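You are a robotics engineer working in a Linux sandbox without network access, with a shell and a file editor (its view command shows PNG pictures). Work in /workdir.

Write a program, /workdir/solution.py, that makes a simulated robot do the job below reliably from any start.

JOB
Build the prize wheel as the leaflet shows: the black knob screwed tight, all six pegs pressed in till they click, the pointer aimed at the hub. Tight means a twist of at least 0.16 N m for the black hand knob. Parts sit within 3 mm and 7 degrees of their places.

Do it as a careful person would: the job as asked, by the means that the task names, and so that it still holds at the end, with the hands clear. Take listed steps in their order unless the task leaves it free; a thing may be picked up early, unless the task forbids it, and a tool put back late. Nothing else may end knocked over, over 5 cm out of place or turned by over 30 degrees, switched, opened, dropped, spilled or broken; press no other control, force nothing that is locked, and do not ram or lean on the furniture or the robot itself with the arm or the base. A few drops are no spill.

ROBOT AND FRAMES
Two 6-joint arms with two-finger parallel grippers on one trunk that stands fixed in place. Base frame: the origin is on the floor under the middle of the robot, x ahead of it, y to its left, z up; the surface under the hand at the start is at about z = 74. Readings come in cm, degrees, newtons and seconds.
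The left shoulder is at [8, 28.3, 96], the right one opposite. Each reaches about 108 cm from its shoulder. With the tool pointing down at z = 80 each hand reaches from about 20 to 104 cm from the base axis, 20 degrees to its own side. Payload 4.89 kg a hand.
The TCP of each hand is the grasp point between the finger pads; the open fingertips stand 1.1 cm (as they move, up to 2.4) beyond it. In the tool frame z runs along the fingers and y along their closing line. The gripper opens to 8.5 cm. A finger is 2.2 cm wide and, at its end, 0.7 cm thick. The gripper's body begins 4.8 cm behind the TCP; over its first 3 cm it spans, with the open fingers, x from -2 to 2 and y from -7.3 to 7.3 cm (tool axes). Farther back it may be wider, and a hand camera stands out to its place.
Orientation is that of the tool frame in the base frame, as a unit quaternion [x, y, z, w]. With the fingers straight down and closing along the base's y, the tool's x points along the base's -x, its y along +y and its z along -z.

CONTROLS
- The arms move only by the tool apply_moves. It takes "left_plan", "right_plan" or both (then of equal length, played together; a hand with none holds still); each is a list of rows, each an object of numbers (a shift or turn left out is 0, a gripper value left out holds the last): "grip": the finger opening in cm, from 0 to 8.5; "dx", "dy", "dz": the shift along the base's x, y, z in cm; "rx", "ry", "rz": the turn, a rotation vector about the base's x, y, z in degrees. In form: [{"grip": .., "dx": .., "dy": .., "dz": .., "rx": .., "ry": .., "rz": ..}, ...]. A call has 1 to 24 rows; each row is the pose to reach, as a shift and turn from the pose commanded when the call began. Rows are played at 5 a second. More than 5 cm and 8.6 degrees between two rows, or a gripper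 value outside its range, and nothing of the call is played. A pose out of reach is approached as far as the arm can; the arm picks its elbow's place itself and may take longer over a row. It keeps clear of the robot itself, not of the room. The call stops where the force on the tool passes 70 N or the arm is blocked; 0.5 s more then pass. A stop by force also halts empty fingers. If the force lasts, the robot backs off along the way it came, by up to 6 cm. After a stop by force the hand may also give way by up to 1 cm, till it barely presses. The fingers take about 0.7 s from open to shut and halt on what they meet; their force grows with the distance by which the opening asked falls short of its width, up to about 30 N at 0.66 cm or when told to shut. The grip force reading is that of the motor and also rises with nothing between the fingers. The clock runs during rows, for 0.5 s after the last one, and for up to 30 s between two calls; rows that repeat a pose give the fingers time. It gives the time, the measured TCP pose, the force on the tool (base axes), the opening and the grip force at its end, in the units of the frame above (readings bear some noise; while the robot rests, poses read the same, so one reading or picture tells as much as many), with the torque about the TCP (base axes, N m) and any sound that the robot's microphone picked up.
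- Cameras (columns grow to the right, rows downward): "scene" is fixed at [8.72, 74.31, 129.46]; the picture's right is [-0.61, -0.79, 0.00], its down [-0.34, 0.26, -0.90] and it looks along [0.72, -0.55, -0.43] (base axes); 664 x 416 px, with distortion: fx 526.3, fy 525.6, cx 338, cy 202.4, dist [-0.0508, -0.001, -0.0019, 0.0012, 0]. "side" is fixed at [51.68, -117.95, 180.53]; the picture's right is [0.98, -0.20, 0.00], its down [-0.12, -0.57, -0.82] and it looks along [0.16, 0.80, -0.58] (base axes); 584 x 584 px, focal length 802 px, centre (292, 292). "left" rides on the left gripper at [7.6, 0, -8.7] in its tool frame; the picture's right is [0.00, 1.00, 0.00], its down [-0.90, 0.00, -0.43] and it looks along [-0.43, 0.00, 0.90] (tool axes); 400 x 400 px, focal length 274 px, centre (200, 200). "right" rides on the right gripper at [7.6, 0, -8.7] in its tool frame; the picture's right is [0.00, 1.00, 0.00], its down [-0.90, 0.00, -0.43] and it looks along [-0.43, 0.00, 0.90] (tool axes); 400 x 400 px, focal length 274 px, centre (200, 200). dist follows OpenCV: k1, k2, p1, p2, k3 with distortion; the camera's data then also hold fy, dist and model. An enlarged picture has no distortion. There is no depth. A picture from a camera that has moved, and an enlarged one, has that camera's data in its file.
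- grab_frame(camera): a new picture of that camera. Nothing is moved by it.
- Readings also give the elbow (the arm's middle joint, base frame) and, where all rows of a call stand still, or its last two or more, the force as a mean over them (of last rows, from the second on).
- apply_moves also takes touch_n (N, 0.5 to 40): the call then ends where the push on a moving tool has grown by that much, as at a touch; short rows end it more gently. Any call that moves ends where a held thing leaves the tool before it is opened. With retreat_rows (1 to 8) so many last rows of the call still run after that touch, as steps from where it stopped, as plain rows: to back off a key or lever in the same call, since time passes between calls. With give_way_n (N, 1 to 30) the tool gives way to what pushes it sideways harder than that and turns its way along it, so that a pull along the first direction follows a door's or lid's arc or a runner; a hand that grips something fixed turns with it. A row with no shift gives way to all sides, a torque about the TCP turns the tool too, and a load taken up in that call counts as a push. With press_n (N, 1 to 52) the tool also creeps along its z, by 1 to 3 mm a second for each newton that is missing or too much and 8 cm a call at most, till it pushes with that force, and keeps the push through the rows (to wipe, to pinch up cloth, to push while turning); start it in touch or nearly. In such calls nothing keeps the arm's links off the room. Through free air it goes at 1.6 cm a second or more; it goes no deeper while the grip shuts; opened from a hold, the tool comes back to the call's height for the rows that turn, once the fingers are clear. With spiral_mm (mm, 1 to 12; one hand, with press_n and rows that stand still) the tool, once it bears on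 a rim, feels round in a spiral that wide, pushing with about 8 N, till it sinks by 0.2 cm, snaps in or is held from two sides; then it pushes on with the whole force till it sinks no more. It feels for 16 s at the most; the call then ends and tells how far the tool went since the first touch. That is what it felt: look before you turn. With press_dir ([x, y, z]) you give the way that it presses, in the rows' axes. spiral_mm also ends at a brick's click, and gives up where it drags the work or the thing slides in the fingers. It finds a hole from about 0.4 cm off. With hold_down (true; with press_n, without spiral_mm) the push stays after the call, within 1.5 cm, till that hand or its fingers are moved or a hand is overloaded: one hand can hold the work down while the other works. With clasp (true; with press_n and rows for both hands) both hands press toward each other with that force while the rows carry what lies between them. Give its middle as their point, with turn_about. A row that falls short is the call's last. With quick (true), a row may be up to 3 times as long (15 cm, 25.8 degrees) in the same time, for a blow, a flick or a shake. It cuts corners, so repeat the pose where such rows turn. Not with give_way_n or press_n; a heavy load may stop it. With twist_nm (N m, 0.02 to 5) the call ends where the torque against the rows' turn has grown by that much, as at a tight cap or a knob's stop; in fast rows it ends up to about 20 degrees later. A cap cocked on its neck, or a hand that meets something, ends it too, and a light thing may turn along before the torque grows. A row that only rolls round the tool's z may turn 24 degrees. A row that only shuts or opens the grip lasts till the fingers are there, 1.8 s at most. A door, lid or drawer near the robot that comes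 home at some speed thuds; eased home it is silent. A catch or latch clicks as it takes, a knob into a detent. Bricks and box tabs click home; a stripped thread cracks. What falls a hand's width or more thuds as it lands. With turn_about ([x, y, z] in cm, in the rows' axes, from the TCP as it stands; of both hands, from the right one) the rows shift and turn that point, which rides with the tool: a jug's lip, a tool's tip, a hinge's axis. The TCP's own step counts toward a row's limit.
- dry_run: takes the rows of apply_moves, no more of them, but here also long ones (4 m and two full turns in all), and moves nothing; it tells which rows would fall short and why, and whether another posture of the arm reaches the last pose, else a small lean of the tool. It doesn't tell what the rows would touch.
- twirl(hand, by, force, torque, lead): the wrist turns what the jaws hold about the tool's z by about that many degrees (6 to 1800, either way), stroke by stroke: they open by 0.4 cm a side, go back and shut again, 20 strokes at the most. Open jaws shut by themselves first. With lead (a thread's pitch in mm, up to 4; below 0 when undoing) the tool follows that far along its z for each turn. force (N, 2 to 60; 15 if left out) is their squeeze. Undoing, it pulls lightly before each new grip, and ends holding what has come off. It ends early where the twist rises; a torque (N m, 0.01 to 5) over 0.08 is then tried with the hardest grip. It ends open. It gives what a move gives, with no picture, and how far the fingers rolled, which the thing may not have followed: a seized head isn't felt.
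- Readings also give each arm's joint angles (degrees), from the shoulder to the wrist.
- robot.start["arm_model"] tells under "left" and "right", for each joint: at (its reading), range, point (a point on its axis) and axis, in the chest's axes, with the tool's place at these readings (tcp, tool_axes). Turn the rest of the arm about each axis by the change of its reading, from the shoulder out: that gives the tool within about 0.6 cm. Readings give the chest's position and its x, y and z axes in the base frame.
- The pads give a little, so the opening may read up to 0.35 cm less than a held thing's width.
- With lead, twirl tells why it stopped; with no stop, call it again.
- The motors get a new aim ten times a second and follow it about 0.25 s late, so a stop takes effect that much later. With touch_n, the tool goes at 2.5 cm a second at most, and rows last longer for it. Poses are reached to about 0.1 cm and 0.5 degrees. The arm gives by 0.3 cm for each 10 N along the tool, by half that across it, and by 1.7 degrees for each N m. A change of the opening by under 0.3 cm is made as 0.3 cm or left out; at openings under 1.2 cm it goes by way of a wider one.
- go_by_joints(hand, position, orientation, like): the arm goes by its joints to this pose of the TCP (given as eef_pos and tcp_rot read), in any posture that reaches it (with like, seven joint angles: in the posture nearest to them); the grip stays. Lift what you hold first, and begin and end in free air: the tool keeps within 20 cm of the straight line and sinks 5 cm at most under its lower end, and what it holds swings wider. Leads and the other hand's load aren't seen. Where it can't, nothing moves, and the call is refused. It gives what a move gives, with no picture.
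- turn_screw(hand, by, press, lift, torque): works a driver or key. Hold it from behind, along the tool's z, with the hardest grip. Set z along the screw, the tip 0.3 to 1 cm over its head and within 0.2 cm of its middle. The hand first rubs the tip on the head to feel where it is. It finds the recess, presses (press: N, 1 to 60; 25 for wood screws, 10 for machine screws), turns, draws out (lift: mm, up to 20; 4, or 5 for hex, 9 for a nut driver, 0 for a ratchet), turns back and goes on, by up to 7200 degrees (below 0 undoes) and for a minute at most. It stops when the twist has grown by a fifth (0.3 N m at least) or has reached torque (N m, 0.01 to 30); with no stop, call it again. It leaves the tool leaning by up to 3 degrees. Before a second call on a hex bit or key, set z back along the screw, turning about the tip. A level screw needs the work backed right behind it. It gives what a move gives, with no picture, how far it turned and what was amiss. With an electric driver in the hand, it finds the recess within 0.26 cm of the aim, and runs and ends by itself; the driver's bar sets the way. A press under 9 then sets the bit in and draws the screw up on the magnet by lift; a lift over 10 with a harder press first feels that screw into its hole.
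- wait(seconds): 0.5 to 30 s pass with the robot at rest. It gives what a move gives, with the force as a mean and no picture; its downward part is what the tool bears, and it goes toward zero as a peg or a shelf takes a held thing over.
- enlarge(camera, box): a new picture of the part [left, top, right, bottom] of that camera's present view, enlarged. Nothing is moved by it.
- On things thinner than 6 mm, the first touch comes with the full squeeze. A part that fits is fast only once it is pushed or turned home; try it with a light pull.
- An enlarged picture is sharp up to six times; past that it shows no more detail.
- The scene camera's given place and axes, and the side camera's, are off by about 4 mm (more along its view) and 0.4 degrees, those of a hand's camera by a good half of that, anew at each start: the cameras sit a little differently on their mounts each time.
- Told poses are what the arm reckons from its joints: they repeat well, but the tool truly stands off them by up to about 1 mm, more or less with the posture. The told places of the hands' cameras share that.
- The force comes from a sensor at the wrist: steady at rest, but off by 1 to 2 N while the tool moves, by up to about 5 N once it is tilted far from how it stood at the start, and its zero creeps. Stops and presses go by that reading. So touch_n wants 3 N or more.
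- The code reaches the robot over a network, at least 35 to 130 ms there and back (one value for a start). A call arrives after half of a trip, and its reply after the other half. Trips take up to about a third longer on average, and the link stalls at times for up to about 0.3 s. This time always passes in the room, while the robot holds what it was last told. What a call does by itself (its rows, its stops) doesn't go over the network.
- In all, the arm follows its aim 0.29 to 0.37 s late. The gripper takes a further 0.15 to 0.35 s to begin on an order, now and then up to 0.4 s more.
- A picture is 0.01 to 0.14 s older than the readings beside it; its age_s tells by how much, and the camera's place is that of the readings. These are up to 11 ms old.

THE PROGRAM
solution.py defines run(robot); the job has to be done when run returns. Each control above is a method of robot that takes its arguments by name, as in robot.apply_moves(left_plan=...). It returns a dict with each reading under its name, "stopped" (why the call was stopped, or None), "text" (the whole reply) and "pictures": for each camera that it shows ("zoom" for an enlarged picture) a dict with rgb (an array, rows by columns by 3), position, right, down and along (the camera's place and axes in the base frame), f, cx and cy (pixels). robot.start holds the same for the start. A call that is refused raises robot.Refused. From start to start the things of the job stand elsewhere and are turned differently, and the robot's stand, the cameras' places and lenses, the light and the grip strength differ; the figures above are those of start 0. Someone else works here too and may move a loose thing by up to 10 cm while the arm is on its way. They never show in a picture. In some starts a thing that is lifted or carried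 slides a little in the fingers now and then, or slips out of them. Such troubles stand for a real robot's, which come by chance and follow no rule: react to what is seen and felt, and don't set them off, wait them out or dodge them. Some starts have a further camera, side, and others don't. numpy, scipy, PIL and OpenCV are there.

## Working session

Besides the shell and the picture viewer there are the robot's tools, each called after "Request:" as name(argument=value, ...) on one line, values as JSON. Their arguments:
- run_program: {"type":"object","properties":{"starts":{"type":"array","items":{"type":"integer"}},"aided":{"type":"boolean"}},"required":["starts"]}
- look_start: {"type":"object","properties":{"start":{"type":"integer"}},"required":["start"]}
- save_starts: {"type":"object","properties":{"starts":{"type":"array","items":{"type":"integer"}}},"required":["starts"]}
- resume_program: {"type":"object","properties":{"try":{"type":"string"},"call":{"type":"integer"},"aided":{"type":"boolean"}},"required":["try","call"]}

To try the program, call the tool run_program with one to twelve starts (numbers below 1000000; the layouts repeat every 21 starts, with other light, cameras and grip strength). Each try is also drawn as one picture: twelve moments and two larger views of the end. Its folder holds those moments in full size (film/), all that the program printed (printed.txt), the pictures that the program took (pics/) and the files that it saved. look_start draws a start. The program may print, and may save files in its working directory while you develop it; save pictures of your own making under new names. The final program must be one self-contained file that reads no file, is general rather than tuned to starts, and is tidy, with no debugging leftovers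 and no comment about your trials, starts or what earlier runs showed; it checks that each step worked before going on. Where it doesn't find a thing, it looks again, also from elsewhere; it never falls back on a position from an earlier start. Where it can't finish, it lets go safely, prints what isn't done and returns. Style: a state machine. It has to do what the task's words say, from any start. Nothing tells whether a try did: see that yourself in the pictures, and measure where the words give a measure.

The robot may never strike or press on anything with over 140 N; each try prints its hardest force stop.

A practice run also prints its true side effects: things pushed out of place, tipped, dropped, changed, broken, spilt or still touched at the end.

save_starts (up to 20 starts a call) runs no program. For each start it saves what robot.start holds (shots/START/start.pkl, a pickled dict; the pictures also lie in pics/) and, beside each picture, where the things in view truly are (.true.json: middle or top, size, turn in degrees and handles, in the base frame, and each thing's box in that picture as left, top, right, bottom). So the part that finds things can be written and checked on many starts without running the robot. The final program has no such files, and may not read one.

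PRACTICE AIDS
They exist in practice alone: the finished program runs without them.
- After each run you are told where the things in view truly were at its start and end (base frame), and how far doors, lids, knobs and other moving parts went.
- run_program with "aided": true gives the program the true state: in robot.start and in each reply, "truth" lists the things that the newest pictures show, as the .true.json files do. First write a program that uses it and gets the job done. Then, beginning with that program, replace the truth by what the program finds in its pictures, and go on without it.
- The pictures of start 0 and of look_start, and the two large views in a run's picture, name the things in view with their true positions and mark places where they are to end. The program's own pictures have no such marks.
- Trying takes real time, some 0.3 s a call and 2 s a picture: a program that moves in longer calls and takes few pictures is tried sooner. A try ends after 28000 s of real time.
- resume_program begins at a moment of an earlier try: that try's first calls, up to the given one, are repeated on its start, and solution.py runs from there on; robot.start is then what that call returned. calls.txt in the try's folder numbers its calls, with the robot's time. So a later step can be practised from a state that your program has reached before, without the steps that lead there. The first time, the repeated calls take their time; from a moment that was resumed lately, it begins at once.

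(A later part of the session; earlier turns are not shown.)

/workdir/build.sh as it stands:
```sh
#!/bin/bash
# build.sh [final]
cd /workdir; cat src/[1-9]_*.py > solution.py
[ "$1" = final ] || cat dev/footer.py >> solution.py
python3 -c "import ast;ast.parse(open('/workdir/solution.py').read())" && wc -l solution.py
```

Request:
resume_program(try="072_start160", call=261)

```text
start 160: the program ran to its end; ended at 561 s after 0 calls; force stops 0; side effects: wheel peg is still touched; picture: runs/076_start160/film.png
truly, at the start (base frame, cm): walnut wheel base middle [87.5, 19.0, 77.6], turned -93.0 degrees; white bearing disc middle [69.1, 22.5, 74.4], turned -53.0 degrees; rainbow wheel middle [87.8, 47.2, 75.4], turned -100.0 degrees; thick brass washer middle [93.5, -16.5, 76.3], turned -90.0 degrees; square pointer post middle [93.5, -6.3, 77.3], turned -90.0 degrees; red pointer middle [93.5, -11.7, 76.6], turned -2.0 degrees; white wheel peg middle [76.2, -8.4, 76.2], turned -90.0 degrees; white wheel peg middle [80.8, -8.4, 76.2], turned -90.0 degrees; white wheel peg middle [76.2, -13.0, 76.2], turned -90.0 degrees; white wheel peg middle [80.8, -13.0, 76.2], turned -90.0 degrees; white wheel peg middle [76.2, -17.6, 76.2], turned -90.0 degrees; white wheel peg middle [80.8, -17.6, 76.2], turned -90.0 degrees; black hand knob middle [79.8, -1.2, 75.3], turned 136.0 degrees; gold ball finial middle [73.5, 62.0, 75.1], turned -90.0 degrees; orange candy cup middle [82.5, 65.0, 75.7], turned -90.0 degrees; gold ball finial middle [73.5, 67.5, 75.1], turned -90.0 degrees
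truly, at the end (base frame, cm): walnut wheel base middle [87.5, 18.9, 77.6], turned -93.0 degrees; rainbow wheel middle [87.6, 20.8, 78.3], turned -95.0 degrees; thick brass washer middle [87.6, 20.8, 79.9], turned -125.0 degrees; square pointer post middle [93.5, -6.3, 77.3], turned -90.0 degrees; red pointer middle [93.5, -11.7, 76.6], turned -2.0 degrees; white wheel peg middle [94.0, 24.2, 79.2], turned -63.0 degrees; white wheel peg middle [80.8, -8.4, 76.2], turned -90.0 degrees; white wheel peg middle [93.6, 16.5, 78.4], turned -51.0 degrees; white wheel peg middle [80.8, -13.0, 76.2], turned -90.0 degrees; white wheel peg middle [76.2, -17.6, 76.2], turned -90.0 degrees; white wheel peg middle [80.8, -17.6, 76.2], turned -90.0 degrees; black hand knob middle [87.6, 20.8, 81.5], turned 155.0 degrees; leaflet middle [117.1, 17.4, 87.3], turned -94.0 degrees; orange candy cup middle [82.5, 65.0, 75.7], turned -90.0 degrees; gold ball finial middle [73.5, 62.0, 75.1], turned -90.0 degrees
left [94.01, 24.2, 81.32] [0.2, 0.4, 1.7] 1.28
right [43.96, -46.03, 100.15] [0.3, 0.1, -0.1] 8.51
```

Request:
resume_program(try="072_start160", call=265)

```text
start 160: the program ran to its end; ended at 567 s after 0 calls; force stops 0; side effects: wheel peg is still touched; picture: runs/077_start160/film.png
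truly, at the start (base frame, cm): walnut wheel base middle [87.5, 19.0, 77.6], turned -93.0 degrees; white bearing disc middle [69.1, 22.5, 74.4], turned -53.0 degrees; rainbow wheel middle [87.8, 47.2, 75.4], turned -100.0 degrees; thick brass washer middle [93.5, -16.5, 76.3], turned -90.0 degrees; square pointer post middle [93.5, -6.3, 77.3], turned -90.0 degrees; red pointer middle [93.5, -11.7, 76.6], turned -2.0 degrees; white wheel peg middle [76.2, -8.4, 76.2], turned -90.0 degrees; white wheel peg middle [80.8, -8.4, 76.2], turned -90.0 degrees; white wheel peg middle [76.2, -13.0, 76.2], turned -90.0 degrees; white wheel peg middle [80.8, -13.0, 76.2], turned -90.0 degrees; white wheel peg middle [76.2, -17.6, 76.2], turned -90.0 degrees; white wheel peg middle [80.8, -17.6, 76.2], turned -90.0 degrees; black hand knob middle [79.8, -1.2, 75.3], turned 136.0 degrees; gold ball finial middle [73.5, 62.0, 75.1], turned -90.0 degrees; orange candy cup middle [82.5, 65.0, 75.7], turned -90.0 degrees; gold ball finial middle [73.5, 67.5, 75.1], turned -90.0 degrees
truly, at the end (base frame, cm): walnut wheel base middle [87.5, 18.9, 77.6], turned -93.0 degrees; rainbow wheel middle [87.6, 20.8, 78.3], turned -96.0 degrees; thick brass washer middle [87.6, 20.8, 79.9], turned -126.0 degrees; square pointer post middle [93.5, -6.3, 77.3], turned -90.0 degrees; red pointer middle [93.5, -11.7, 76.6], turned -2.0 degrees; white wheel peg middle [94.4, 24.2, 79.2], turned -63.0 degrees; white wheel peg middle [80.8, -8.4, 76.2], turned -90.0 degrees; white wheel peg middle [93.6, 16.5, 78.4], turned -51.0 degrees; white wheel peg middle [80.8, -13.0, 76.2], turned -90.0 degrees; white wheel peg middle [76.2, -17.6, 76.2], turned -90.0 degrees; white wheel peg middle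 [80.8, -17.6, 76.2], turned -90.0 degrees; black hand knob middle [87.6, 20.8, 81.5], turned 155.0 degrees; leaflet middle [117.1, 17.4, 87.3], turned -94.0 degrees; orange candy cup middle [82.5, 65.0, 75.7], turned -90.0 degrees; gold ball finial middle [73.5, 62.0, 75.1], turned -90.0 degrees
left [94.4, 24.21, 81.31] [0.5, 0.5, 1.5] 1.28
right [43.96, -46.03, 100.14] [0.0, 0.1, 0.0] 8.51
```

Request:
resume_program(try="073_start175", call=260)

```text
start 175: the program ran to its end; ended at 580 s after 0 calls; force stops 0; side effects: wheel peg is still touched; picture: runs/078_start175/film.png
truly, at the start (base frame, cm): walnut wheel base middle [80.5, -1.0, 77.6], turned -96.0 degrees; white bearing disc middle [74.6, 37.6, 74.4], turned -179.0 degrees; rainbow wheel middle [91.2, 30.7, 75.4], turned -140.0 degrees; thick brass washer middle [88.5, -26.5, 76.3], turned -90.0 degrees; square pointer post middle [88.5, -16.3, 77.3], turned -90.0 degrees; red pointer middle [88.1, -21.5, 76.6], turned 0.0 degrees; white wheel peg middle [71.2, -18.4, 76.2], turned -90.0 degrees; white wheel peg middle [75.8, -18.4, 76.2], turned -90.0 degrees; white wheel peg middle [71.2, -23.0, 76.2], turned -90.0 degrees; white wheel peg middle [75.8, -23.0, 76.2], turned -90.0 degrees; white wheel peg middle [71.2, -27.6, 76.2], turned -90.0 degrees; white wheel peg middle [75.8, -27.6, 76.2], turned -90.0 degrees; black hand knob middle [65.0, -5.4, 75.3], turned -46.0 degrees
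truly, at the end (base frame, cm): walnut wheel base middle [80.5, -1.1, 77.6], turned -98.0 degrees; white bearing disc middle [80.7, 0.8, 76.4], turned 144.0 degrees; rainbow wheel middle [80.8, 0.8, 78.3], turned -97.0 degrees; thick brass washer middle [80.8, 0.8, 79.9], turned -7.0 degrees; square pointer post middle [88.5, -16.3, 77.3], turned -90.0 degrees; red pointer middle [88.1, -21.5, 76.6], turned 0.0 degrees; white wheel peg middle [87.5, 3.7, 79.0], turned -81.0 degrees; white wheel peg middle [75.8, -18.4, 76.2], turned -90.0 degrees; white wheel peg middle [71.2, -23.0, 76.2], turned -90.0 degrees; white wheel peg middle [75.8, -23.0, 76.2], turned -90.0 degrees; white wheel peg middle [86.6, -3.7, 78.4], turned -84.0 degrees; white wheel peg middle [75.8, -27.6, 76.2], turned -90.0 degrees; black hand knob middle [80.7, 0.8, 81.5], turned -31.0 degrees; leaflet middle [116.0, 1.8, 87.3], turned -93.0 degrees
left [87.52, 3.68, 81.07] [0.3, 0.4, 2.2] 1.29
right [43.93, -45.99, 99.94] [-0.1, 0.0, -0.1] 8.47
```

Request:
resume_program(try="073_start175", call=266)

```text
start 175: the program ran to its end; ended at 589 s after 0 calls; force stops 0; side effects: wheel peg is still touched; picture: runs/079_start175/film.png
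truly, at the start (base frame, cm): walnut wheel base middle [80.5, -1.0, 77.6], turned -96.0 degrees; white bearing disc middle [74.6, 37.6, 74.4], turned -179.0 degrees; rainbow wheel middle [91.2, 30.7, 75.4], turned -140.0 degrees; thick brass washer middle [88.5, -26.5, 76.3], turned -90.0 degrees; square pointer post middle [88.5, -16.3, 77.3], turned -90.0 degrees; red pointer middle [88.1, -21.5, 76.6], turned 0.0 degrees; white wheel peg middle [71.2, -18.4, 76.2], turned -90.0 degrees; white wheel peg middle [75.8, -18.4, 76.2], turned -90.0 degrees; white wheel peg middle [71.2, -23.0, 76.2], turned -90.0 degrees; white wheel peg middle [75.8, -23.0, 76.2], turned -90.0 degrees; white wheel peg middle [71.2, -27.6, 76.2], turned -90.0 degrees; white wheel peg middle [75.8, -27.6, 76.2], turned -90.0 degrees; black hand knob middle [65.0, -5.4, 75.3], turned -46.0 degrees
truly, at the end (base frame, cm): walnut wheel base middle [80.5, -1.1, 77.6], turned -98.0 degrees; rainbow wheel middle [80.7, 0.8, 78.3], turned -93.0 degrees; thick brass washer middle [80.8, 0.8, 79.9], turned -3.0 degrees; square pointer post middle [88.5, -16.3, 77.3], turned -90.0 degrees; red pointer middle [88.1, -21.5, 76.6], turned 0.0 degrees; white wheel peg middle [87.7, 3.7, 79.2], turned -82.0 degrees; white wheel peg middle [75.8, -18.4, 76.2], turned -90.0 degrees; white wheel peg middle [71.2, -23.0, 76.2], turned -90.0 degrees; white wheel peg middle [75.8, -23.0, 76.2], turned -90.0 degrees; white wheel peg middle [87.0, -3.2, 78.4], turned -79.0 degrees; white wheel peg middle [75.8, -27.6, 76.2], turned -90.0 degrees; black hand knob middle [80.7, 0.8, 81.5], turned -31.0 degrees; leaflet middle [116.0, 1.8, 87.3], turned -93.0 degrees
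left [87.71, 3.7, 81.26] [0.1, 0.0, 1.9] 1.29
right [43.93, -45.99, 99.94] [0.0, 0.2, -0.4] 8.47
```

```bash
cd /workdir; ./build.sh final
```

```text
1899 solution.py
```

```bash
cd /workdir; ./build.sh final; cmp solution.py dev/final_072.py && echo same
```

```text
1899 solution.py
same
```

Request:
run_program(starts=[420000,420001,420002,420003,420004,420005,420006,420007,420008,420009,420010,420011])

```text
start 420000: the program ran to its end; ended at 853 s after 404 calls; force stops 0; side effects: none; picture: runs/080_start420000/film.png
truly, at the start (base frame, cm): walnut wheel base middle [86.4, 18.4, 77.6], turned -108.0 degrees; white bearing disc middle [66.5, 35.2, 74.4], turned 145.0 degrees; rainbow wheel middle [85.4, 54.4, 75.4], turned 4.0 degrees; thick brass washer middle [88.5, -11.5, 76.3], turned -90.0 degrees; square pointer post middle [88.5, -1.3, 77.3], turned -90.0 degrees; red pointer middle [88.1, -6.5, 76.6], turned 0.0 degrees; white wheel peg middle [71.2, -3.4, 76.2], turned -90.0 degrees; white wheel peg middle [75.8, -3.4, 76.2], turned -90.0 degrees; white wheel peg middle [71.2, -8.0, 76.2], turned -90.0 degrees; white wheel peg middle [75.8, -8.0, 76.2], turned -90.0 degrees; white wheel peg middle [71.2, -12.6, 76.2], turned -90.0 degrees; white wheel peg middle [75.8, -12.6, 76.2], turned -90.0 degrees; black hand knob middle [68.5, 12.1, 75.3], turned -141.0 degrees; gold ball finial middle [68.5, 67.0, 75.1], turned -90.0 degrees
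truly, at the end (base frame, cm): walnut wheel base middle [86.3, 18.4, 77.6], turned -109.0 degrees; white bearing disc middle [87.0, 20.2, 76.4], turned 141.0 degrees; rainbow wheel middle [87.0, 20.2, 78.2], turned -109.0 degrees; thick brass washer middle [87.0, 20.2, 79.8], turned -34.0 degrees; square pointer post middle [83.3, 9.5, 77.2], turned -19.0 degrees; red pointer middle [83.4, 9.9, 79.1], turned -108.0 degrees; white wheel peg middle [91.8, 14.6, 78.5], turned -64.0 degrees; white wheel peg middle [82.1, 25.7, 78.4], turned -64.0 degrees; white wheel peg middle [79.7, 18.7, 78.4], turned -65.0 degrees; white wheel peg middle [84.6, 13.2, 78.4], turned -80.0 degrees; white wheel peg middle [89.4, 27.2, 78.4], turned -63.0 degrees; white wheel peg middle [94.2, 21.6, 78.4], turned -63.0 degrees; black hand knob middle [87.0, 20.2, 81.5], turned -103.0 degrees; gold ball finial middle [68.5, 67.0, 75.1], turned -90.0 degrees
pick: the wheel is not where it was
the prize wheel is built: the knob bore 0.27 N m, 6 pegs were heard to click

start 420001: the program ran to its end; ended at 941 s after 469 calls; force stops 0; side effects: none; picture: runs/080_start420001/film.png
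truly, at the start (base frame, cm): walnut wheel base middle [82.0, 11.5, 77.6], turned -93.0 degrees; white bearing disc middle [68.7, 34.3, 74.4], turned 69.0 degrees; rainbow wheel middle [90.7, 37.7, 75.4], turned -95.0 degrees; thick brass washer middle [88.5, -16.5, 76.3], turned -90.0 degrees; square pointer post middle [88.5, -6.3, 77.3], turned -90.0 degrees; red pointer middle [88.9, -12.0, 76.6], turned 3.0 degrees; white wheel peg middle [71.2, -8.4, 76.2], turned -90.0 degrees; white wheel peg middle [75.8, -8.4, 76.2], turned -90.0 degrees; white wheel peg middle [71.2, -13.0, 76.2], turned -90.0 degrees; white wheel peg middle [75.8, -13.0, 76.2], turned -90.0 degrees; white wheel peg middle [71.2, -17.6, 76.2], turned -90.0 degrees; white wheel peg middle [75.8, -17.6, 76.2], turned -90.0 degrees; black hand knob middle [60.9, 3.1, 75.3], turned -146.0 degrees
truly, at the end (base frame, cm): walnut wheel base middle [82.0, 11.6, 77.6], turned -97.0 degrees; white bearing disc middle [82.2, 13.5, 76.4], turned 46.0 degrees; rainbow wheel middle [82.2, 13.5, 78.2], turned -98.0 degrees; thick brass washer middle [82.2, 13.5, 79.8], turned -128.0 degrees; square pointer post middle [80.8, 2.4, 77.2], turned -7.0 degrees; red pointer middle [80.9, 2.7, 79.1], turned -97.0 degrees; white wheel peg middle [88.1, 9.0, 78.4], turned -68.0 degrees; white wheel peg middle [81.2, 6.1, 78.4], turned -69.0 degrees; white wheel peg middle [89.1, 16.3, 78.4], turned -68.0 degrees; white wheel peg middle [83.2, 20.8, 78.4], turned -68.0 degrees; white wheel peg middle [75.4, 10.7, 78.4], turned -83.0 degrees; white wheel peg middle [76.4, 18.0, 78.4], turned -67.0 degrees; black hand knob middle [82.2, 13.5, 81.5], turned -157.0 degrees
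pick: the wheel is not where it was
feel: the peg does not go in
the prize wheel is built: the knob bore 0.29 N m, 6 pegs were heard to click

start 420002: the program ran to its end; ended at 851 s after 405 calls; force stops 0; side effects: none; picture: runs/080_start420002/film.png
truly, at the start (base frame, cm): walnut wheel base middle [86.5, 15.8, 77.6], turned -176.0 degrees; white bearing disc middle [73.4, 36.7, 74.4], turned 16.0 degrees; rainbow wheel middle [88.1, 45.7, 75.4], turned 171.0 degrees; thick brass washer middle [88.5, -11.5, 76.3], turned -90.0 degrees; square pointer post middle [88.5, -1.3, 77.3], turned -90.0 degrees; red pointer middle [88.5, -5.6, 76.6], turned -4.0 degrees; white wheel peg middle [71.2, -3.4, 76.2], turned -90.0 degrees; white wheel peg middle [75.8, -3.4, 76.2], turned -90.0 degrees; white wheel peg middle [71.2, -8.0, 76.2], turned -90.0 degrees; white wheel peg middle [75.8, -8.0, 76.2], turned -90.0 degrees; white wheel peg middle [71.2, -12.6, 76.2], turned -90.0 degrees; white wheel peg middle [75.8, -12.6, 76.2], turned -90.0 degrees; black hand knob middle [68.3, 15.3, 75.3], turned -150.0 degrees
truly, at the end (base frame, cm): walnut wheel base middle [86.4, 16.0, 77.6], turned -180.0 degrees; white bearing disc middle [88.3, 16.0, 76.4], turned 1.0 degrees; rainbow wheel middle [88.4, 16.0, 78.2], turned -180.0 degrees; thick brass washer middle [88.4, 16.0, 79.8], turned -59.0 degrees; square pointer post middle [77.1, 15.9, 77.2], turned -90.0 degrees; red pointer middle [77.5, 15.9, 79.1], turned 180.0 degrees; white wheel peg middle [81.0, 16.0, 78.4], turned -75.0 degrees; white wheel peg middle [84.7, 9.6, 78.4], turned -76.0 degrees; white wheel peg middle [95.8, 16.1, 78.4], turned -59.0 degrees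; white wheel peg middle [92.0, 22.5, 78.4], turned -44.0 degrees; white wheel peg middle [84.6, 22.4, 78.4], turned -59.0 degrees; white wheel peg middle [92.1, 9.6, 78.4], turned -60.0 degrees; black hand knob middle [88.3, 16.0, 81.5], turned -115.0 degrees
the prize wheel is built: the knob bore 0.27 N m, 6 pegs were heard to click

start 420003: the program ran to its end; ended at 849 s after 410 calls; force stops 0; side effects: none; picture: runs/080_start420003/film.png
truly, at the start (base frame, cm): walnut wheel base middle [87.0, 4.1, 77.6], turned -92.0 degrees; white bearing disc middle [67.1, 12.7, 74.4], turned 119.0 degrees; rainbow wheel middle [77.4, 30.9, 75.4], turned 11.0 degrees; thick brass washer middle [88.5, -25.9, 76.3], turned -89.0 degrees; square pointer post middle [88.5, -16.3, 77.3], turned -90.0 degrees; red pointer middle [88.1, -21.5, 76.6], turned 0.0 degrees; white wheel peg middle [71.2, -18.4, 76.2], turned -90.0 degrees; white wheel peg middle [75.8, -18.4, 76.2], turned -90.0 degrees; white wheel peg middle [71.2, -23.0, 76.2], turned -90.0 degrees; white wheel peg middle [75.8, -23.0, 76.2], turned -90.0 degrees; white wheel peg middle [71.2, -27.6, 76.2], turned -90.0 degrees; white wheel peg middle [75.8, -27.6, 76.2], turned -90.0 degrees; black hand knob middle [68.9, 2.1, 75.3], turned 132.0 degrees; gold ball finial middle [68.5, 52.0, 75.1], turned -90.0 degrees; orange candy cup middle [77.5, 55.0, 75.7], turned -90.0 degrees
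truly, at the end (base frame, cm): walnut wheel base middle [86.9, 4.3, 77.6], turned -96.0 degrees; white bearing disc middle [87.1, 6.2, 76.4], turned 112.0 degrees; rainbow wheel middle [87.1, 6.2, 78.2], turned -97.0 degrees; thick brass washer middle [87.1, 6.2, 79.8], turned -7.0 degrees; square pointer post middle [85.9, -5.0, 77.2], turned -5.0 degrees; red pointer middle [85.9, -4.6, 79.1], turned -95.0 degrees; white wheel peg middle [93.0, 1.7, 78.4], turned -83.0 degrees; white wheel peg middle [88.0, 13.5, 78.4], turned -66.0 degrees; white wheel peg middle [93.9, 9.1, 78.4], turned -82.0 degrees; white wheel peg middle [80.3, 3.3, 78.4], turned -67.0 degrees; white wheel peg middle [86.2, -1.2, 78.4], turned -68.0 degrees; white wheel peg middle [81.2, 10.6, 78.4], turned -66.0 degrees; black hand knob middle [87.1, 6.2, 81.5], turned 150.0 degrees; gold ball finial middle [68.5, 52.0, 75.1], turned -90.0 degrees; orange candy cup middle [77.5, 55.0, 75.7], turned -90.0 degrees
the prize wheel is built: the knob bore 0.29 N m, 6 pegs were heard to click

start 420004: the program ran to its end; ended at 909 s after 406 calls; force stops 0; side effects: none; picture: runs/080_start420004/film.png
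truly, at the start (base frame, cm): walnut wheel base middle [82.7, 9.7, 77.6], turned -100.0 degrees; white bearing disc middle [60.6, 33.4, 74.4], turned 18.0 degrees; rainbow wheel middle [77.6, 39.0, 75.4], turned -11.0 degrees; thick brass washer middle [83.5, -21.5, 76.3], turned -90.0 degrees; square pointer post middle [83.5, -11.3, 77.3], turned -90.0 degrees; red pointer middle [83.1, -16.5, 76.6], turned 0.0 degrees; white wheel peg middle [66.2, -13.4, 76.2], turned -90.0 degrees; white wheel peg middle [70.8, -13.4, 76.2], turned -90.0 degrees; white wheel peg middle [66.2, -18.0, 76.2], turned -90.0 degrees; white wheel peg middle [70.8, -18.0, 76.2], turned -90.0 degrees; white wheel peg middle [66.2, -22.6, 76.2], turned -90.0 degrees; white wheel peg middle [70.8, -22.6, 76.2], turned -90.0 degrees; black hand knob middle [64.2, 1.5, 75.3], turned -34.0 degrees
truly, at the end (base frame, cm): walnut wheel base middle [82.7, 9.8, 77.6], turned -100.0 degrees; white bearing disc middle [83.0, 11.6, 76.4], turned 7.0 degrees; rainbow wheel middle [83.0, 11.6, 78.2], turned -101.0 degrees; thick brass washer middle [83.0, 11.6, 79.8], turned -11.0 degrees; square pointer post middle [81.0, 0.6, 77.2], turned -11.0 degrees; red pointer middle [81.1, 1.0, 79.1], turned -100.0 degrees; white wheel peg middle [77.4, 16.5, 78.4], turned -72.0 degrees; white wheel peg middle [88.6, 6.8, 78.4], turned -58.0 degrees; white wheel peg middle [81.6, 4.4, 78.4], turned -87.0 degrees; white wheel peg middle [84.4, 18.9, 78.4], turned -56.0 degrees; white wheel peg middle [90.0, 14.1, 78.4], turned -56.0 degrees; white wheel peg middle [76.0, 9.2, 78.4], turned -56.0 degrees; black hand knob middle [83.0, 11.7, 81.5], turned -29.0 degrees; orange candy cup middle [72.5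, 60.0, 75.7], turned -90.0 degrees
the prize wheel is built: the knob bore 0.25 N m, 6 pegs were heard to click

start 420005: the program ran to its end; ended at 850 s after 399 calls; force stops 0; side effects: none; picture: runs/080_start420005/film.png
truly, at the start (base frame, cm): walnut wheel base middle [86.5, 4.4, 77.6], turned -98.0 degrees; white bearing disc middle [66.7, 32.5, 74.4], turned -134.0 degrees; rainbow wheel middle [87.5, 37.0, 75.4], turned -136.0 degrees; thick brass washer middle [88.5, -21.5, 76.3], turned -90.0 degrees; square pointer post middle [88.5, -11.3, 77.3], turned -90.0 degrees; red pointer middle [88.1, -16.5, 76.6], turned 0.0 degrees; white wheel peg middle [71.2, -13.4, 76.2], turned -90.0 degrees; white wheel peg middle [75.8, -13.4, 76.2], turned -90.0 degrees; white wheel peg middle [71.2, -18.0, 76.2], turned -90.0 degrees; white wheel peg middle [75.8, -18.0, 76.2], turned -90.0 degrees; white wheel peg middle [71.2, -22.6, 76.2], turned -90.0 degrees; white wheel peg middle [75.8, -22.6, 76.2], turned -90.0 degrees; black hand knob middle [68.3, 4.4, 75.3], turned 140.0 degrees
truly, at the end (base frame, cm): walnut wheel base middle [86.5, 4.4, 77.6], turned -99.0 degrees; white bearing disc middle [86.8, 6.3, 76.4], turned -143.0 degrees; rainbow wheel middle [86.8, 6.3, 78.2], turned -98.0 degrees; thick brass washer middle [86.8, 6.3, 79.8], turned -128.0 degrees; square pointer post middle [85.1, -4.7, 77.2], turned -8.0 degrees; red pointer middle [85.2, -4.4, 79.1], turned -98.0 degrees; white wheel peg middle [87.8, 13.6, 78.4], turned -67.0 degrees; white wheel peg middle [92.6, 1.7, 78.4], turned -84.0 degrees; white wheel peg middle [85.7, -1.0, 78.4], turned -85.0 degrees; white wheel peg middle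 [93.6, 9.0, 78.4], turned -83.0 degrees; white wheel peg middle [81.0, 10.9, 78.4], turned -53.0 degrees; white wheel peg middle [79.9, 3.6, 78.4], turned -68.0 degrees; black hand knob middle [86.7, 6.3, 81.5], turned 149.0 degrees; gold ball finial middle [68.5, 57.0, 75.1], turned -90.0 degrees; gold ball finial middle [68.5, 62.5, 75.1], turned -90.0 degrees; candy chalkboard middle [68.5, 71.3, 78.4], turned -90.0 degrees
the prize wheel is built: the knob bore 0.28 N m, 6 pegs were heard to click

start 420006: the program ran to its end; ended at 992 s after 466 calls; force stops 0; side effects: none; picture: runs/080_start420006/film.png
truly, at the start (base frame, cm): walnut wheel base middle [80.9, 7.5, 77.6], turned -70.0 degrees; white bearing disc middle [63.1, 7.8, 74.4], turned -5.0 degrees; rainbow wheel middle [75.9, 35.2, 75.4], turned -99.0 degrees; thick brass washer middle [83.7, -26.6, 76.3], turned 88.0 degrees; square pointer post middle [83.5, -16.3, 77.3], turned -90.0 degrees; red pointer middle [83.1, -21.5, 76.6], turned 0.0 degrees; white wheel peg middle [66.2, -18.4, 76.2], turned -90.0 degrees; white wheel peg middle [70.8, -18.4, 76.2], turned -90.0 degrees; white wheel peg middle [66.2, -23.0, 76.2], turned -90.0 degrees; white wheel peg middle [70.8, -23.0, 76.2], turned -90.0 degrees; white wheel peg middle [66.2, -27.6, 76.2], turned -90.0 degrees; white wheel peg middle [70.8, -27.6, 76.2], turned -90.0 degrees; black hand knob middle [64.6, -11.5, 75.3], turned 131.0 degrees; gold ball finial middle [63.5, 52.0, 75.1], turned -90.0 degrees
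truly, at the end (base frame, cm): walnut wheel base middle [80.6, 7.4, 77.6], turned -75.0 degrees; white bearing disc middle [80.2, 9.3, 76.4], turned -4.0 degrees; rainbow wheel middle [80.2, 9.3, 78.2], turned -75.0 degrees; thick brass washer middle [80.2, 9.3, 79.8], turned 165.0 degrees; square pointer post middle [83.1, -1.5, 77.2], turned 16.0 degrees; red pointer middle [82.9, -1.2, 79.1], turned -74.0 degrees; white wheel peg middle [78.3, 16.4, 78.4], turned -48.0 degrees; white wheel peg middle [85.4, 14.5, 78.4], turned -75.0 degrees; white wheel peg middle [87.3, 7.3, 78.4], turned -61.0 degrees; white wheel peg middle [73.0, 11.2, 78.4], turned -65.0 degrees; white wheel peg middle [74.9, 4.1, 78.4], turned -64.0 degrees; white wheel peg middle [82.0, 2.1, 78.5], turned -32.0 degrees; black hand knob middle [80.1, 9.3, 81.5], turned 173.0 degrees; gold ball finial middle [63.5, 52.0, 75.1], turned -90.0 degrees; gold ball finial middle [63.5, 57.5, 75.1], turned -90.0 degrees; candy chalkboard middle [63.5, 66.3, 78.4], turned -90.0 degrees
aim: the peg slipped out of the fingers
pick: the fingers did not get hold of the peg
the prize wheel is built: the knob bore 0.27 N m, 6 pegs were heard to click

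start 420007: the program ran to its end; ended at 793 s after 387 calls; force stops 0; side effects: none; picture: runs/080_start420007/film.png
truly, at the start (base frame, cm): walnut wheel base middle [80.5, -1.0, 77.6], turned -96.0 degrees; white bearing disc middle [74.6, 37.6, 74.4], turned -179.0 degrees; rainbow wheel middle [91.2, 30.7, 75.4], turned -140.0 degrees; thick brass washer middle [88.5, -26.5, 76.3], turned -90.0 degrees; square pointer post middle [88.5, -16.3, 77.3], turned -90.0 degrees; red pointer middle [88.1, -21.5, 76.6], turned 0.0 degrees; white wheel peg middle [71.2, -18.4, 76.2], turned -90.0 degrees; white wheel peg middle [75.8, -18.4, 76.2], turned -90.0 degrees; white wheel peg middle [71.2, -23.0, 76.2], turned -90.0 degrees; white wheel peg middle [75.8, -23.0, 76.2], turned -90.0 degrees; white wheel peg middle [71.2, -27.6, 76.2], turned -90.0 degrees; white wheel peg middle [75.8, -27.6, 76.2], turned -90.0 degrees; black hand knob middle [65.0, -5.4, 75.3], turned -46.0 degrees
truly, at the end (base frame, cm): walnut wheel base middle [80.4, -1.0, 77.6], turned -98.0 degrees; white bearing disc middle [80.7, 0.9, 76.4], turned 143.0 degrees; rainbow wheel middle [80.7, 0.9, 78.2], turned -97.0 degrees; thick brass washer middle [80.7, 0.9, 79.8], turned -140.0 degrees; square pointer post middle [79.2, -10.2, 77.2], turned -7.0 degrees; red pointer middle [79.2, -9.9, 79.1], turned -97.0 degrees; white wheel peg middle [87.5, 3.8, 78.4], turned -52.0 degrees; white wheel peg middle [86.6, -3.6, 78.4], turned -82.0 degrees; white wheel peg middle [81.6, 8.2, 78.4], turned -51.0 degrees; white wheel peg middle [73.9, -2.0, 78.4], turned -67.0 degrees; white wheel peg middle [79.8, -6.5, 78.4], turned -91.0 degrees; white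 wheel peg middle [74.8, 5.3, 78.4], turned -81.0 degrees; black hand knob middle [80.7, 0.9, 81.5], turned -31.0 degrees; gold ball finial middle [68.5, 52.0, 75.1], turned -90.0 degrees; gold ball finial middle [68.5, 57.5, 75.1], turned -90.0 degrees; candy chalkboard middle [68.5, 66.3, 78.4], turned -90.0 degrees
the prize wheel is built: the knob bore 0.27 N m, 6 pegs were heard to click

start 420008: the program ran to its end; ended at 840 s after 402 calls; force stops 0; side effects: none; picture: runs/080_start420008/film.png
truly, at the start (base frame, cm): walnut wheel base middle [89.5, 21.3, 77.6], turned -80.0 degrees; white bearing disc middle [71.4, 18.0, 74.4], turned 125.0 degrees; rainbow wheel middle [84.5, 49.1, 75.4], turned 56.0 degrees; thick brass washer middle [93.1, -14.3, 76.3], turned 127.0 degrees; square pointer post middle [93.5, -1.3, 77.3], turned -90.0 degrees; red pointer middle [93.5, -5.6, 76.6], turned -3.0 degrees; white wheel peg middle [76.2, -3.4, 76.2], turned -90.0 degrees; white wheel peg middle [80.8, -3.4, 76.2], turned -90.0 degrees; white wheel peg middle [76.2, -8.0, 76.2], turned -90.0 degrees; white wheel peg middle [80.8, -8.0, 76.2], turned -90.0 degrees; white wheel peg middle [76.2, -12.6, 76.2], turned -90.0 degrees; white wheel peg middle [80.8, -12.6, 76.2], turned -90.0 degrees; black hand knob middle [84.2, 2.4, 75.3], turned 13.0 degrees; gold ball finial middle [73.5, 67.0, 75.1], turned -90.0 degrees
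truly, at the end (base frame, cm): walnut wheel base middle [89.5, 21.3, 77.6], turned -81.0 degrees; white bearing disc middle [89.3, 23.2, 76.4], turned 134.0 degrees; rainbow wheel middle [89.2, 23.2, 78.2], turned -80.0 degrees; thick brass washer middle [89.2, 23.2, 79.8], turned 152.0 degrees; square pointer post middle [91.0, 12.1, 77.2], turned -171.0 degrees; red pointer middle [91.0, 12.5, 79.1], turned -81.0 degrees; white wheel peg middle [90.6, 15.9, 78.4], turned -66.0 degrees; white wheel peg middle [94.9, 28.0, 78.4], turned -65.0 degrees; white wheel peg middle [87.9, 30.5, 78.4], turned -64.0 degrees; white wheel peg middle [83.6, 18.4, 78.4], turned -66.0 degrees; white wheel peg middle [96.2, 20.7, 78.4], turned -51.0 degrees; white wheel peg middle [82.3, 25.7, 78.4], turned -65.0 degrees; black hand knob middle [89.2, 23.2, 81.5], turned -14.0 degrees; gold ball finial middle [73.5, 67.0, 75.1], turned -90.0 degrees
the prize wheel is built: the knob bore 0.26 N m, 6 pegs were heard to click

start 420009: the program ran to its end; ended at 830 s after 404 calls; force stops 0; side effects: none; picture: runs/080_start420009/film.png
truly, at the start (base frame, cm): walnut wheel base middle [88.2, 5.8, 77.6], turned -95.0 degrees; white bearing disc middle [70.6, 33.2, 74.4], turned 50.0 degrees; rainbow wheel middle [88.8, 34.8, 75.4], turned -151.0 degrees; thick brass washer middle [88.5, -21.5, 76.3], turned -90.0 degrees; square pointer post middle [88.5, -11.3, 77.3], turned -90.0 degrees; red pointer middle [88.1, -16.5, 76.6], turned 0.0 degrees; white wheel peg middle [71.2, -13.4, 76.2], turned -90.0 degrees; white wheel peg middle [75.8, -13.4, 76.2], turned -90.0 degrees; white wheel peg middle [71.2, -18.0, 76.2], turned -90.0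 degrees; white wheel peg middle [75.8, -18.0, 76.2], turned -90.0 degrees; white wheel peg middle [71.2, -22.6, 76.2], turned -90.0 degrees; white wheel peg middle [75.8, -22.6, 76.2], turned -90.0 degrees; black hand knob middle [68.6, 1.2, 75.3], turned 158.0 degrees
truly, at the end (base frame, cm): walnut wheel base middle [88.1, 6.0, 77.6], turned -102.0 degrees; white bearing disc middle [88.6, 7.9, 76.4], turned -21.0 degrees; rainbow wheel middle [88.5, 7.9, 78.2], turned -103.0 degrees; thick brass washer middle [88.5, 7.8, 79.8], turned -148.0 degrees; square pointer post middle [86.2, -3.1, 77.2], turned -11.0 degrees; red pointer middle [86.3, -2.8, 79.1], turned -101.0 degrees; white wheel peg middle [93.9, 2.8, 78.4], turned -90.0 degrees; white wheel peg middle [86.8, 0.7, 78.4], turned -74.0 degrees; white wheel peg middle [90.2, 15.1, 78.4], turned -73.0 degrees; white wheel peg middle [95.6, 10.0, 78.4], turned -58.0 degrees; white wheel peg middle [81.5, 5.7, 78.4], turned -73.0 degrees; white wheel peg middle [83.2, 12.9, 78.4], turned -58.0 degrees; black hand knob middle [88.5, 7.9, 81.5], turned 143.0 degrees; gold ball finial middle [68.5, 57.0, 75.1], turned -90.0 degrees; gold ball finial middle [68.5, 62.5, 75.1], turned -90.0 degrees; candy chalkboard middle [68.5, 71.3, 78.4], turned -90.0 degrees
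pick: the disc is not where it was
the prize wheel is built: the knob bore 0.29 N m, 6 pegs were heard to click

start 420010: the program ran to its end; ended at 808 s after 390 calls; force stops 0; side effects: none; picture: runs/080_start420010/film.png
truly, at the start (base frame, cm): walnut wheel base middle [83.4, 14.1, 77.6], turned 14.0 degrees; white bearing disc middle [68.9, 42.3, 74.4], turned -13.0 degrees; rainbow wheel middle [84.0, 38.9, 75.4], turned 81.0 degrees; thick brass washer middle [88.5, -11.5, 76.3], turned -90.0 degrees; square pointer post middle [88.5, -1.3, 77.3], turned -90.0 degrees; red pointer middle [88.2, -6.2, 76.6], turned -2.0 degrees; white wheel peg middle [71.2, -3.4, 76.2], turned -90.0 degrees; white wheel peg middle [75.8, -3.4, 76.2], turned -90.0 degrees; white wheel peg middle [71.2, -8.0, 76.2], turned -90.0 degrees; white wheel peg middle [75.8, -8.0, 76.2], turned -90.0 degrees; white wheel peg middle [71.2, -12.6, 76.2], turned -90.0 degrees; white wheel peg middle [75.8, -12.6, 76.2], turned -90.0 degrees; black hand knob middle [63.7, 5.8, 75.3], turned -144.0 degrees
truly, at the end (base frame, cm): walnut wheel base middle [83.3, 14.0, 77.6], turned 14.0 degrees; white bearing disc middle [81.5, 13.5, 76.4], turned -45.0 degrees; rainbow wheel middle [81.5, 13.5, 78.2], turned 12.0 degrees; thick brass washer middle [81.5, 13.5, 79.8], turned -108.0 degrees; square pointer post middle [92.3, 16.2, 77.2], turned -76.0 degrees; red pointer middle [91.9, 16.1, 79.1], turned 14.0 degrees; white wheel peg middle [79.2, 6.5, 78.4], turned -79.0 degrees; white wheel peg middle [83.7, 20.6, 78.4], turned -62.0 degrees; white wheel peg middle [88.7, 15.1, 78.4], turned -62.0 degrees; white wheel peg middle [76.5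, 19.0, 78.4], turned -62.0 degrees; white wheel peg middle [86.4, 8.0, 78.4], turned -78.0 degrees; white wheel peg middle [74.2, 12.0, 78.4], turned -62.0 degrees; black hand knob middle [81.5, 13.6, 81.5], turned -99.0 degrees; gold ball finial middle [68.5, 67.0, 75.1], turned -90.0 degrees; gold ball finial middle [68.5, 72.5, 75.1], turned -90.0 degrees
the prize wheel is built: the knob bore 0.28 N m, 6 pegs were heard to click

start 420011: the program ran to its end; ended at 866 s after 420 calls; force stops 0; side effects: none; picture: runs/080_start420011/film.png
truly, at the start (base frame, cm): walnut wheel base middle [90.3, 20.7, 77.6], turned -95.0 degrees; white bearing disc middle [71.7, 25.0, 74.4], turned -13.0 degrees; rainbow wheel middle [91.0, 51.9, 75.4], turned -28.0 degrees; thick brass washer middle [93.5, -11.5, 76.3], turned -90.0 degrees; square pointer post middle [93.5, -1.3, 77.3], turned -90.0 degrees; red pointer middle [93.1, -6.9, 76.6], turned 4.0 degrees; white wheel peg middle [76.2, -3.4, 76.2], turned -90.0 degrees; white wheel peg middle [80.8, -3.4, 76.2], turned -90.0 degrees; white wheel peg middle [76.2, -8.0, 76.2], turned -90.0 degrees; white wheel peg middle [80.8, -8.0, 76.2], turned -90.0 degrees; white wheel peg middle [76.2, -12.6, 76.2], turned -90.0 degrees; white wheel peg middle [80.8, -12.6, 76.2], turned -90.0 degrees; black hand knob middle [69.0, 4.4, 75.3], turned -15.0 degrees
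truly, at the end (base frame, cm): walnut wheel base middle [90.3, 20.6, 77.6], turned -97.0 degrees; white bearing disc middle [90.6, 22.5, 76.4], turned -21.0 degrees; rainbow wheel middle [90.6, 22.5, 78.2], turned -97.0 degrees; thick brass washer middle [90.6, 22.5, 79.8], turned -112.0 degrees; square pointer post middle [89.2, 11.4, 77.2], turned 173.0 degrees; red pointer middle [89.3, 11.8, 79.1], turned -97.0 degrees; white wheel peg middle [89.7, 15.2, 78.4], turned -68.0 degrees; white wheel peg middle [96.5, 18.1, 78.4], turned -83.0 degrees; white wheel peg middle [83.8, 19.6, 78.4], turned -67.0 degrees; white wheel peg middle [91.4, 29.9, 78.4], turned -66.0 degrees; white wheel peg middle [97.4, 25.4, 78.4], turned -67.0 degrees; white wheel peg middle [84.7, 26.9, 78.4], turned -66.0 degrees; black hand knob middle [90.6, 22.5, 81.5], turned 24.0 degrees; gold ball finial middle [73.5, 67.0, 75.1], turned -90.0 degrees
the prize wheel is built: the knob bore 0.26 N m, 6 pegs were heard to click
```

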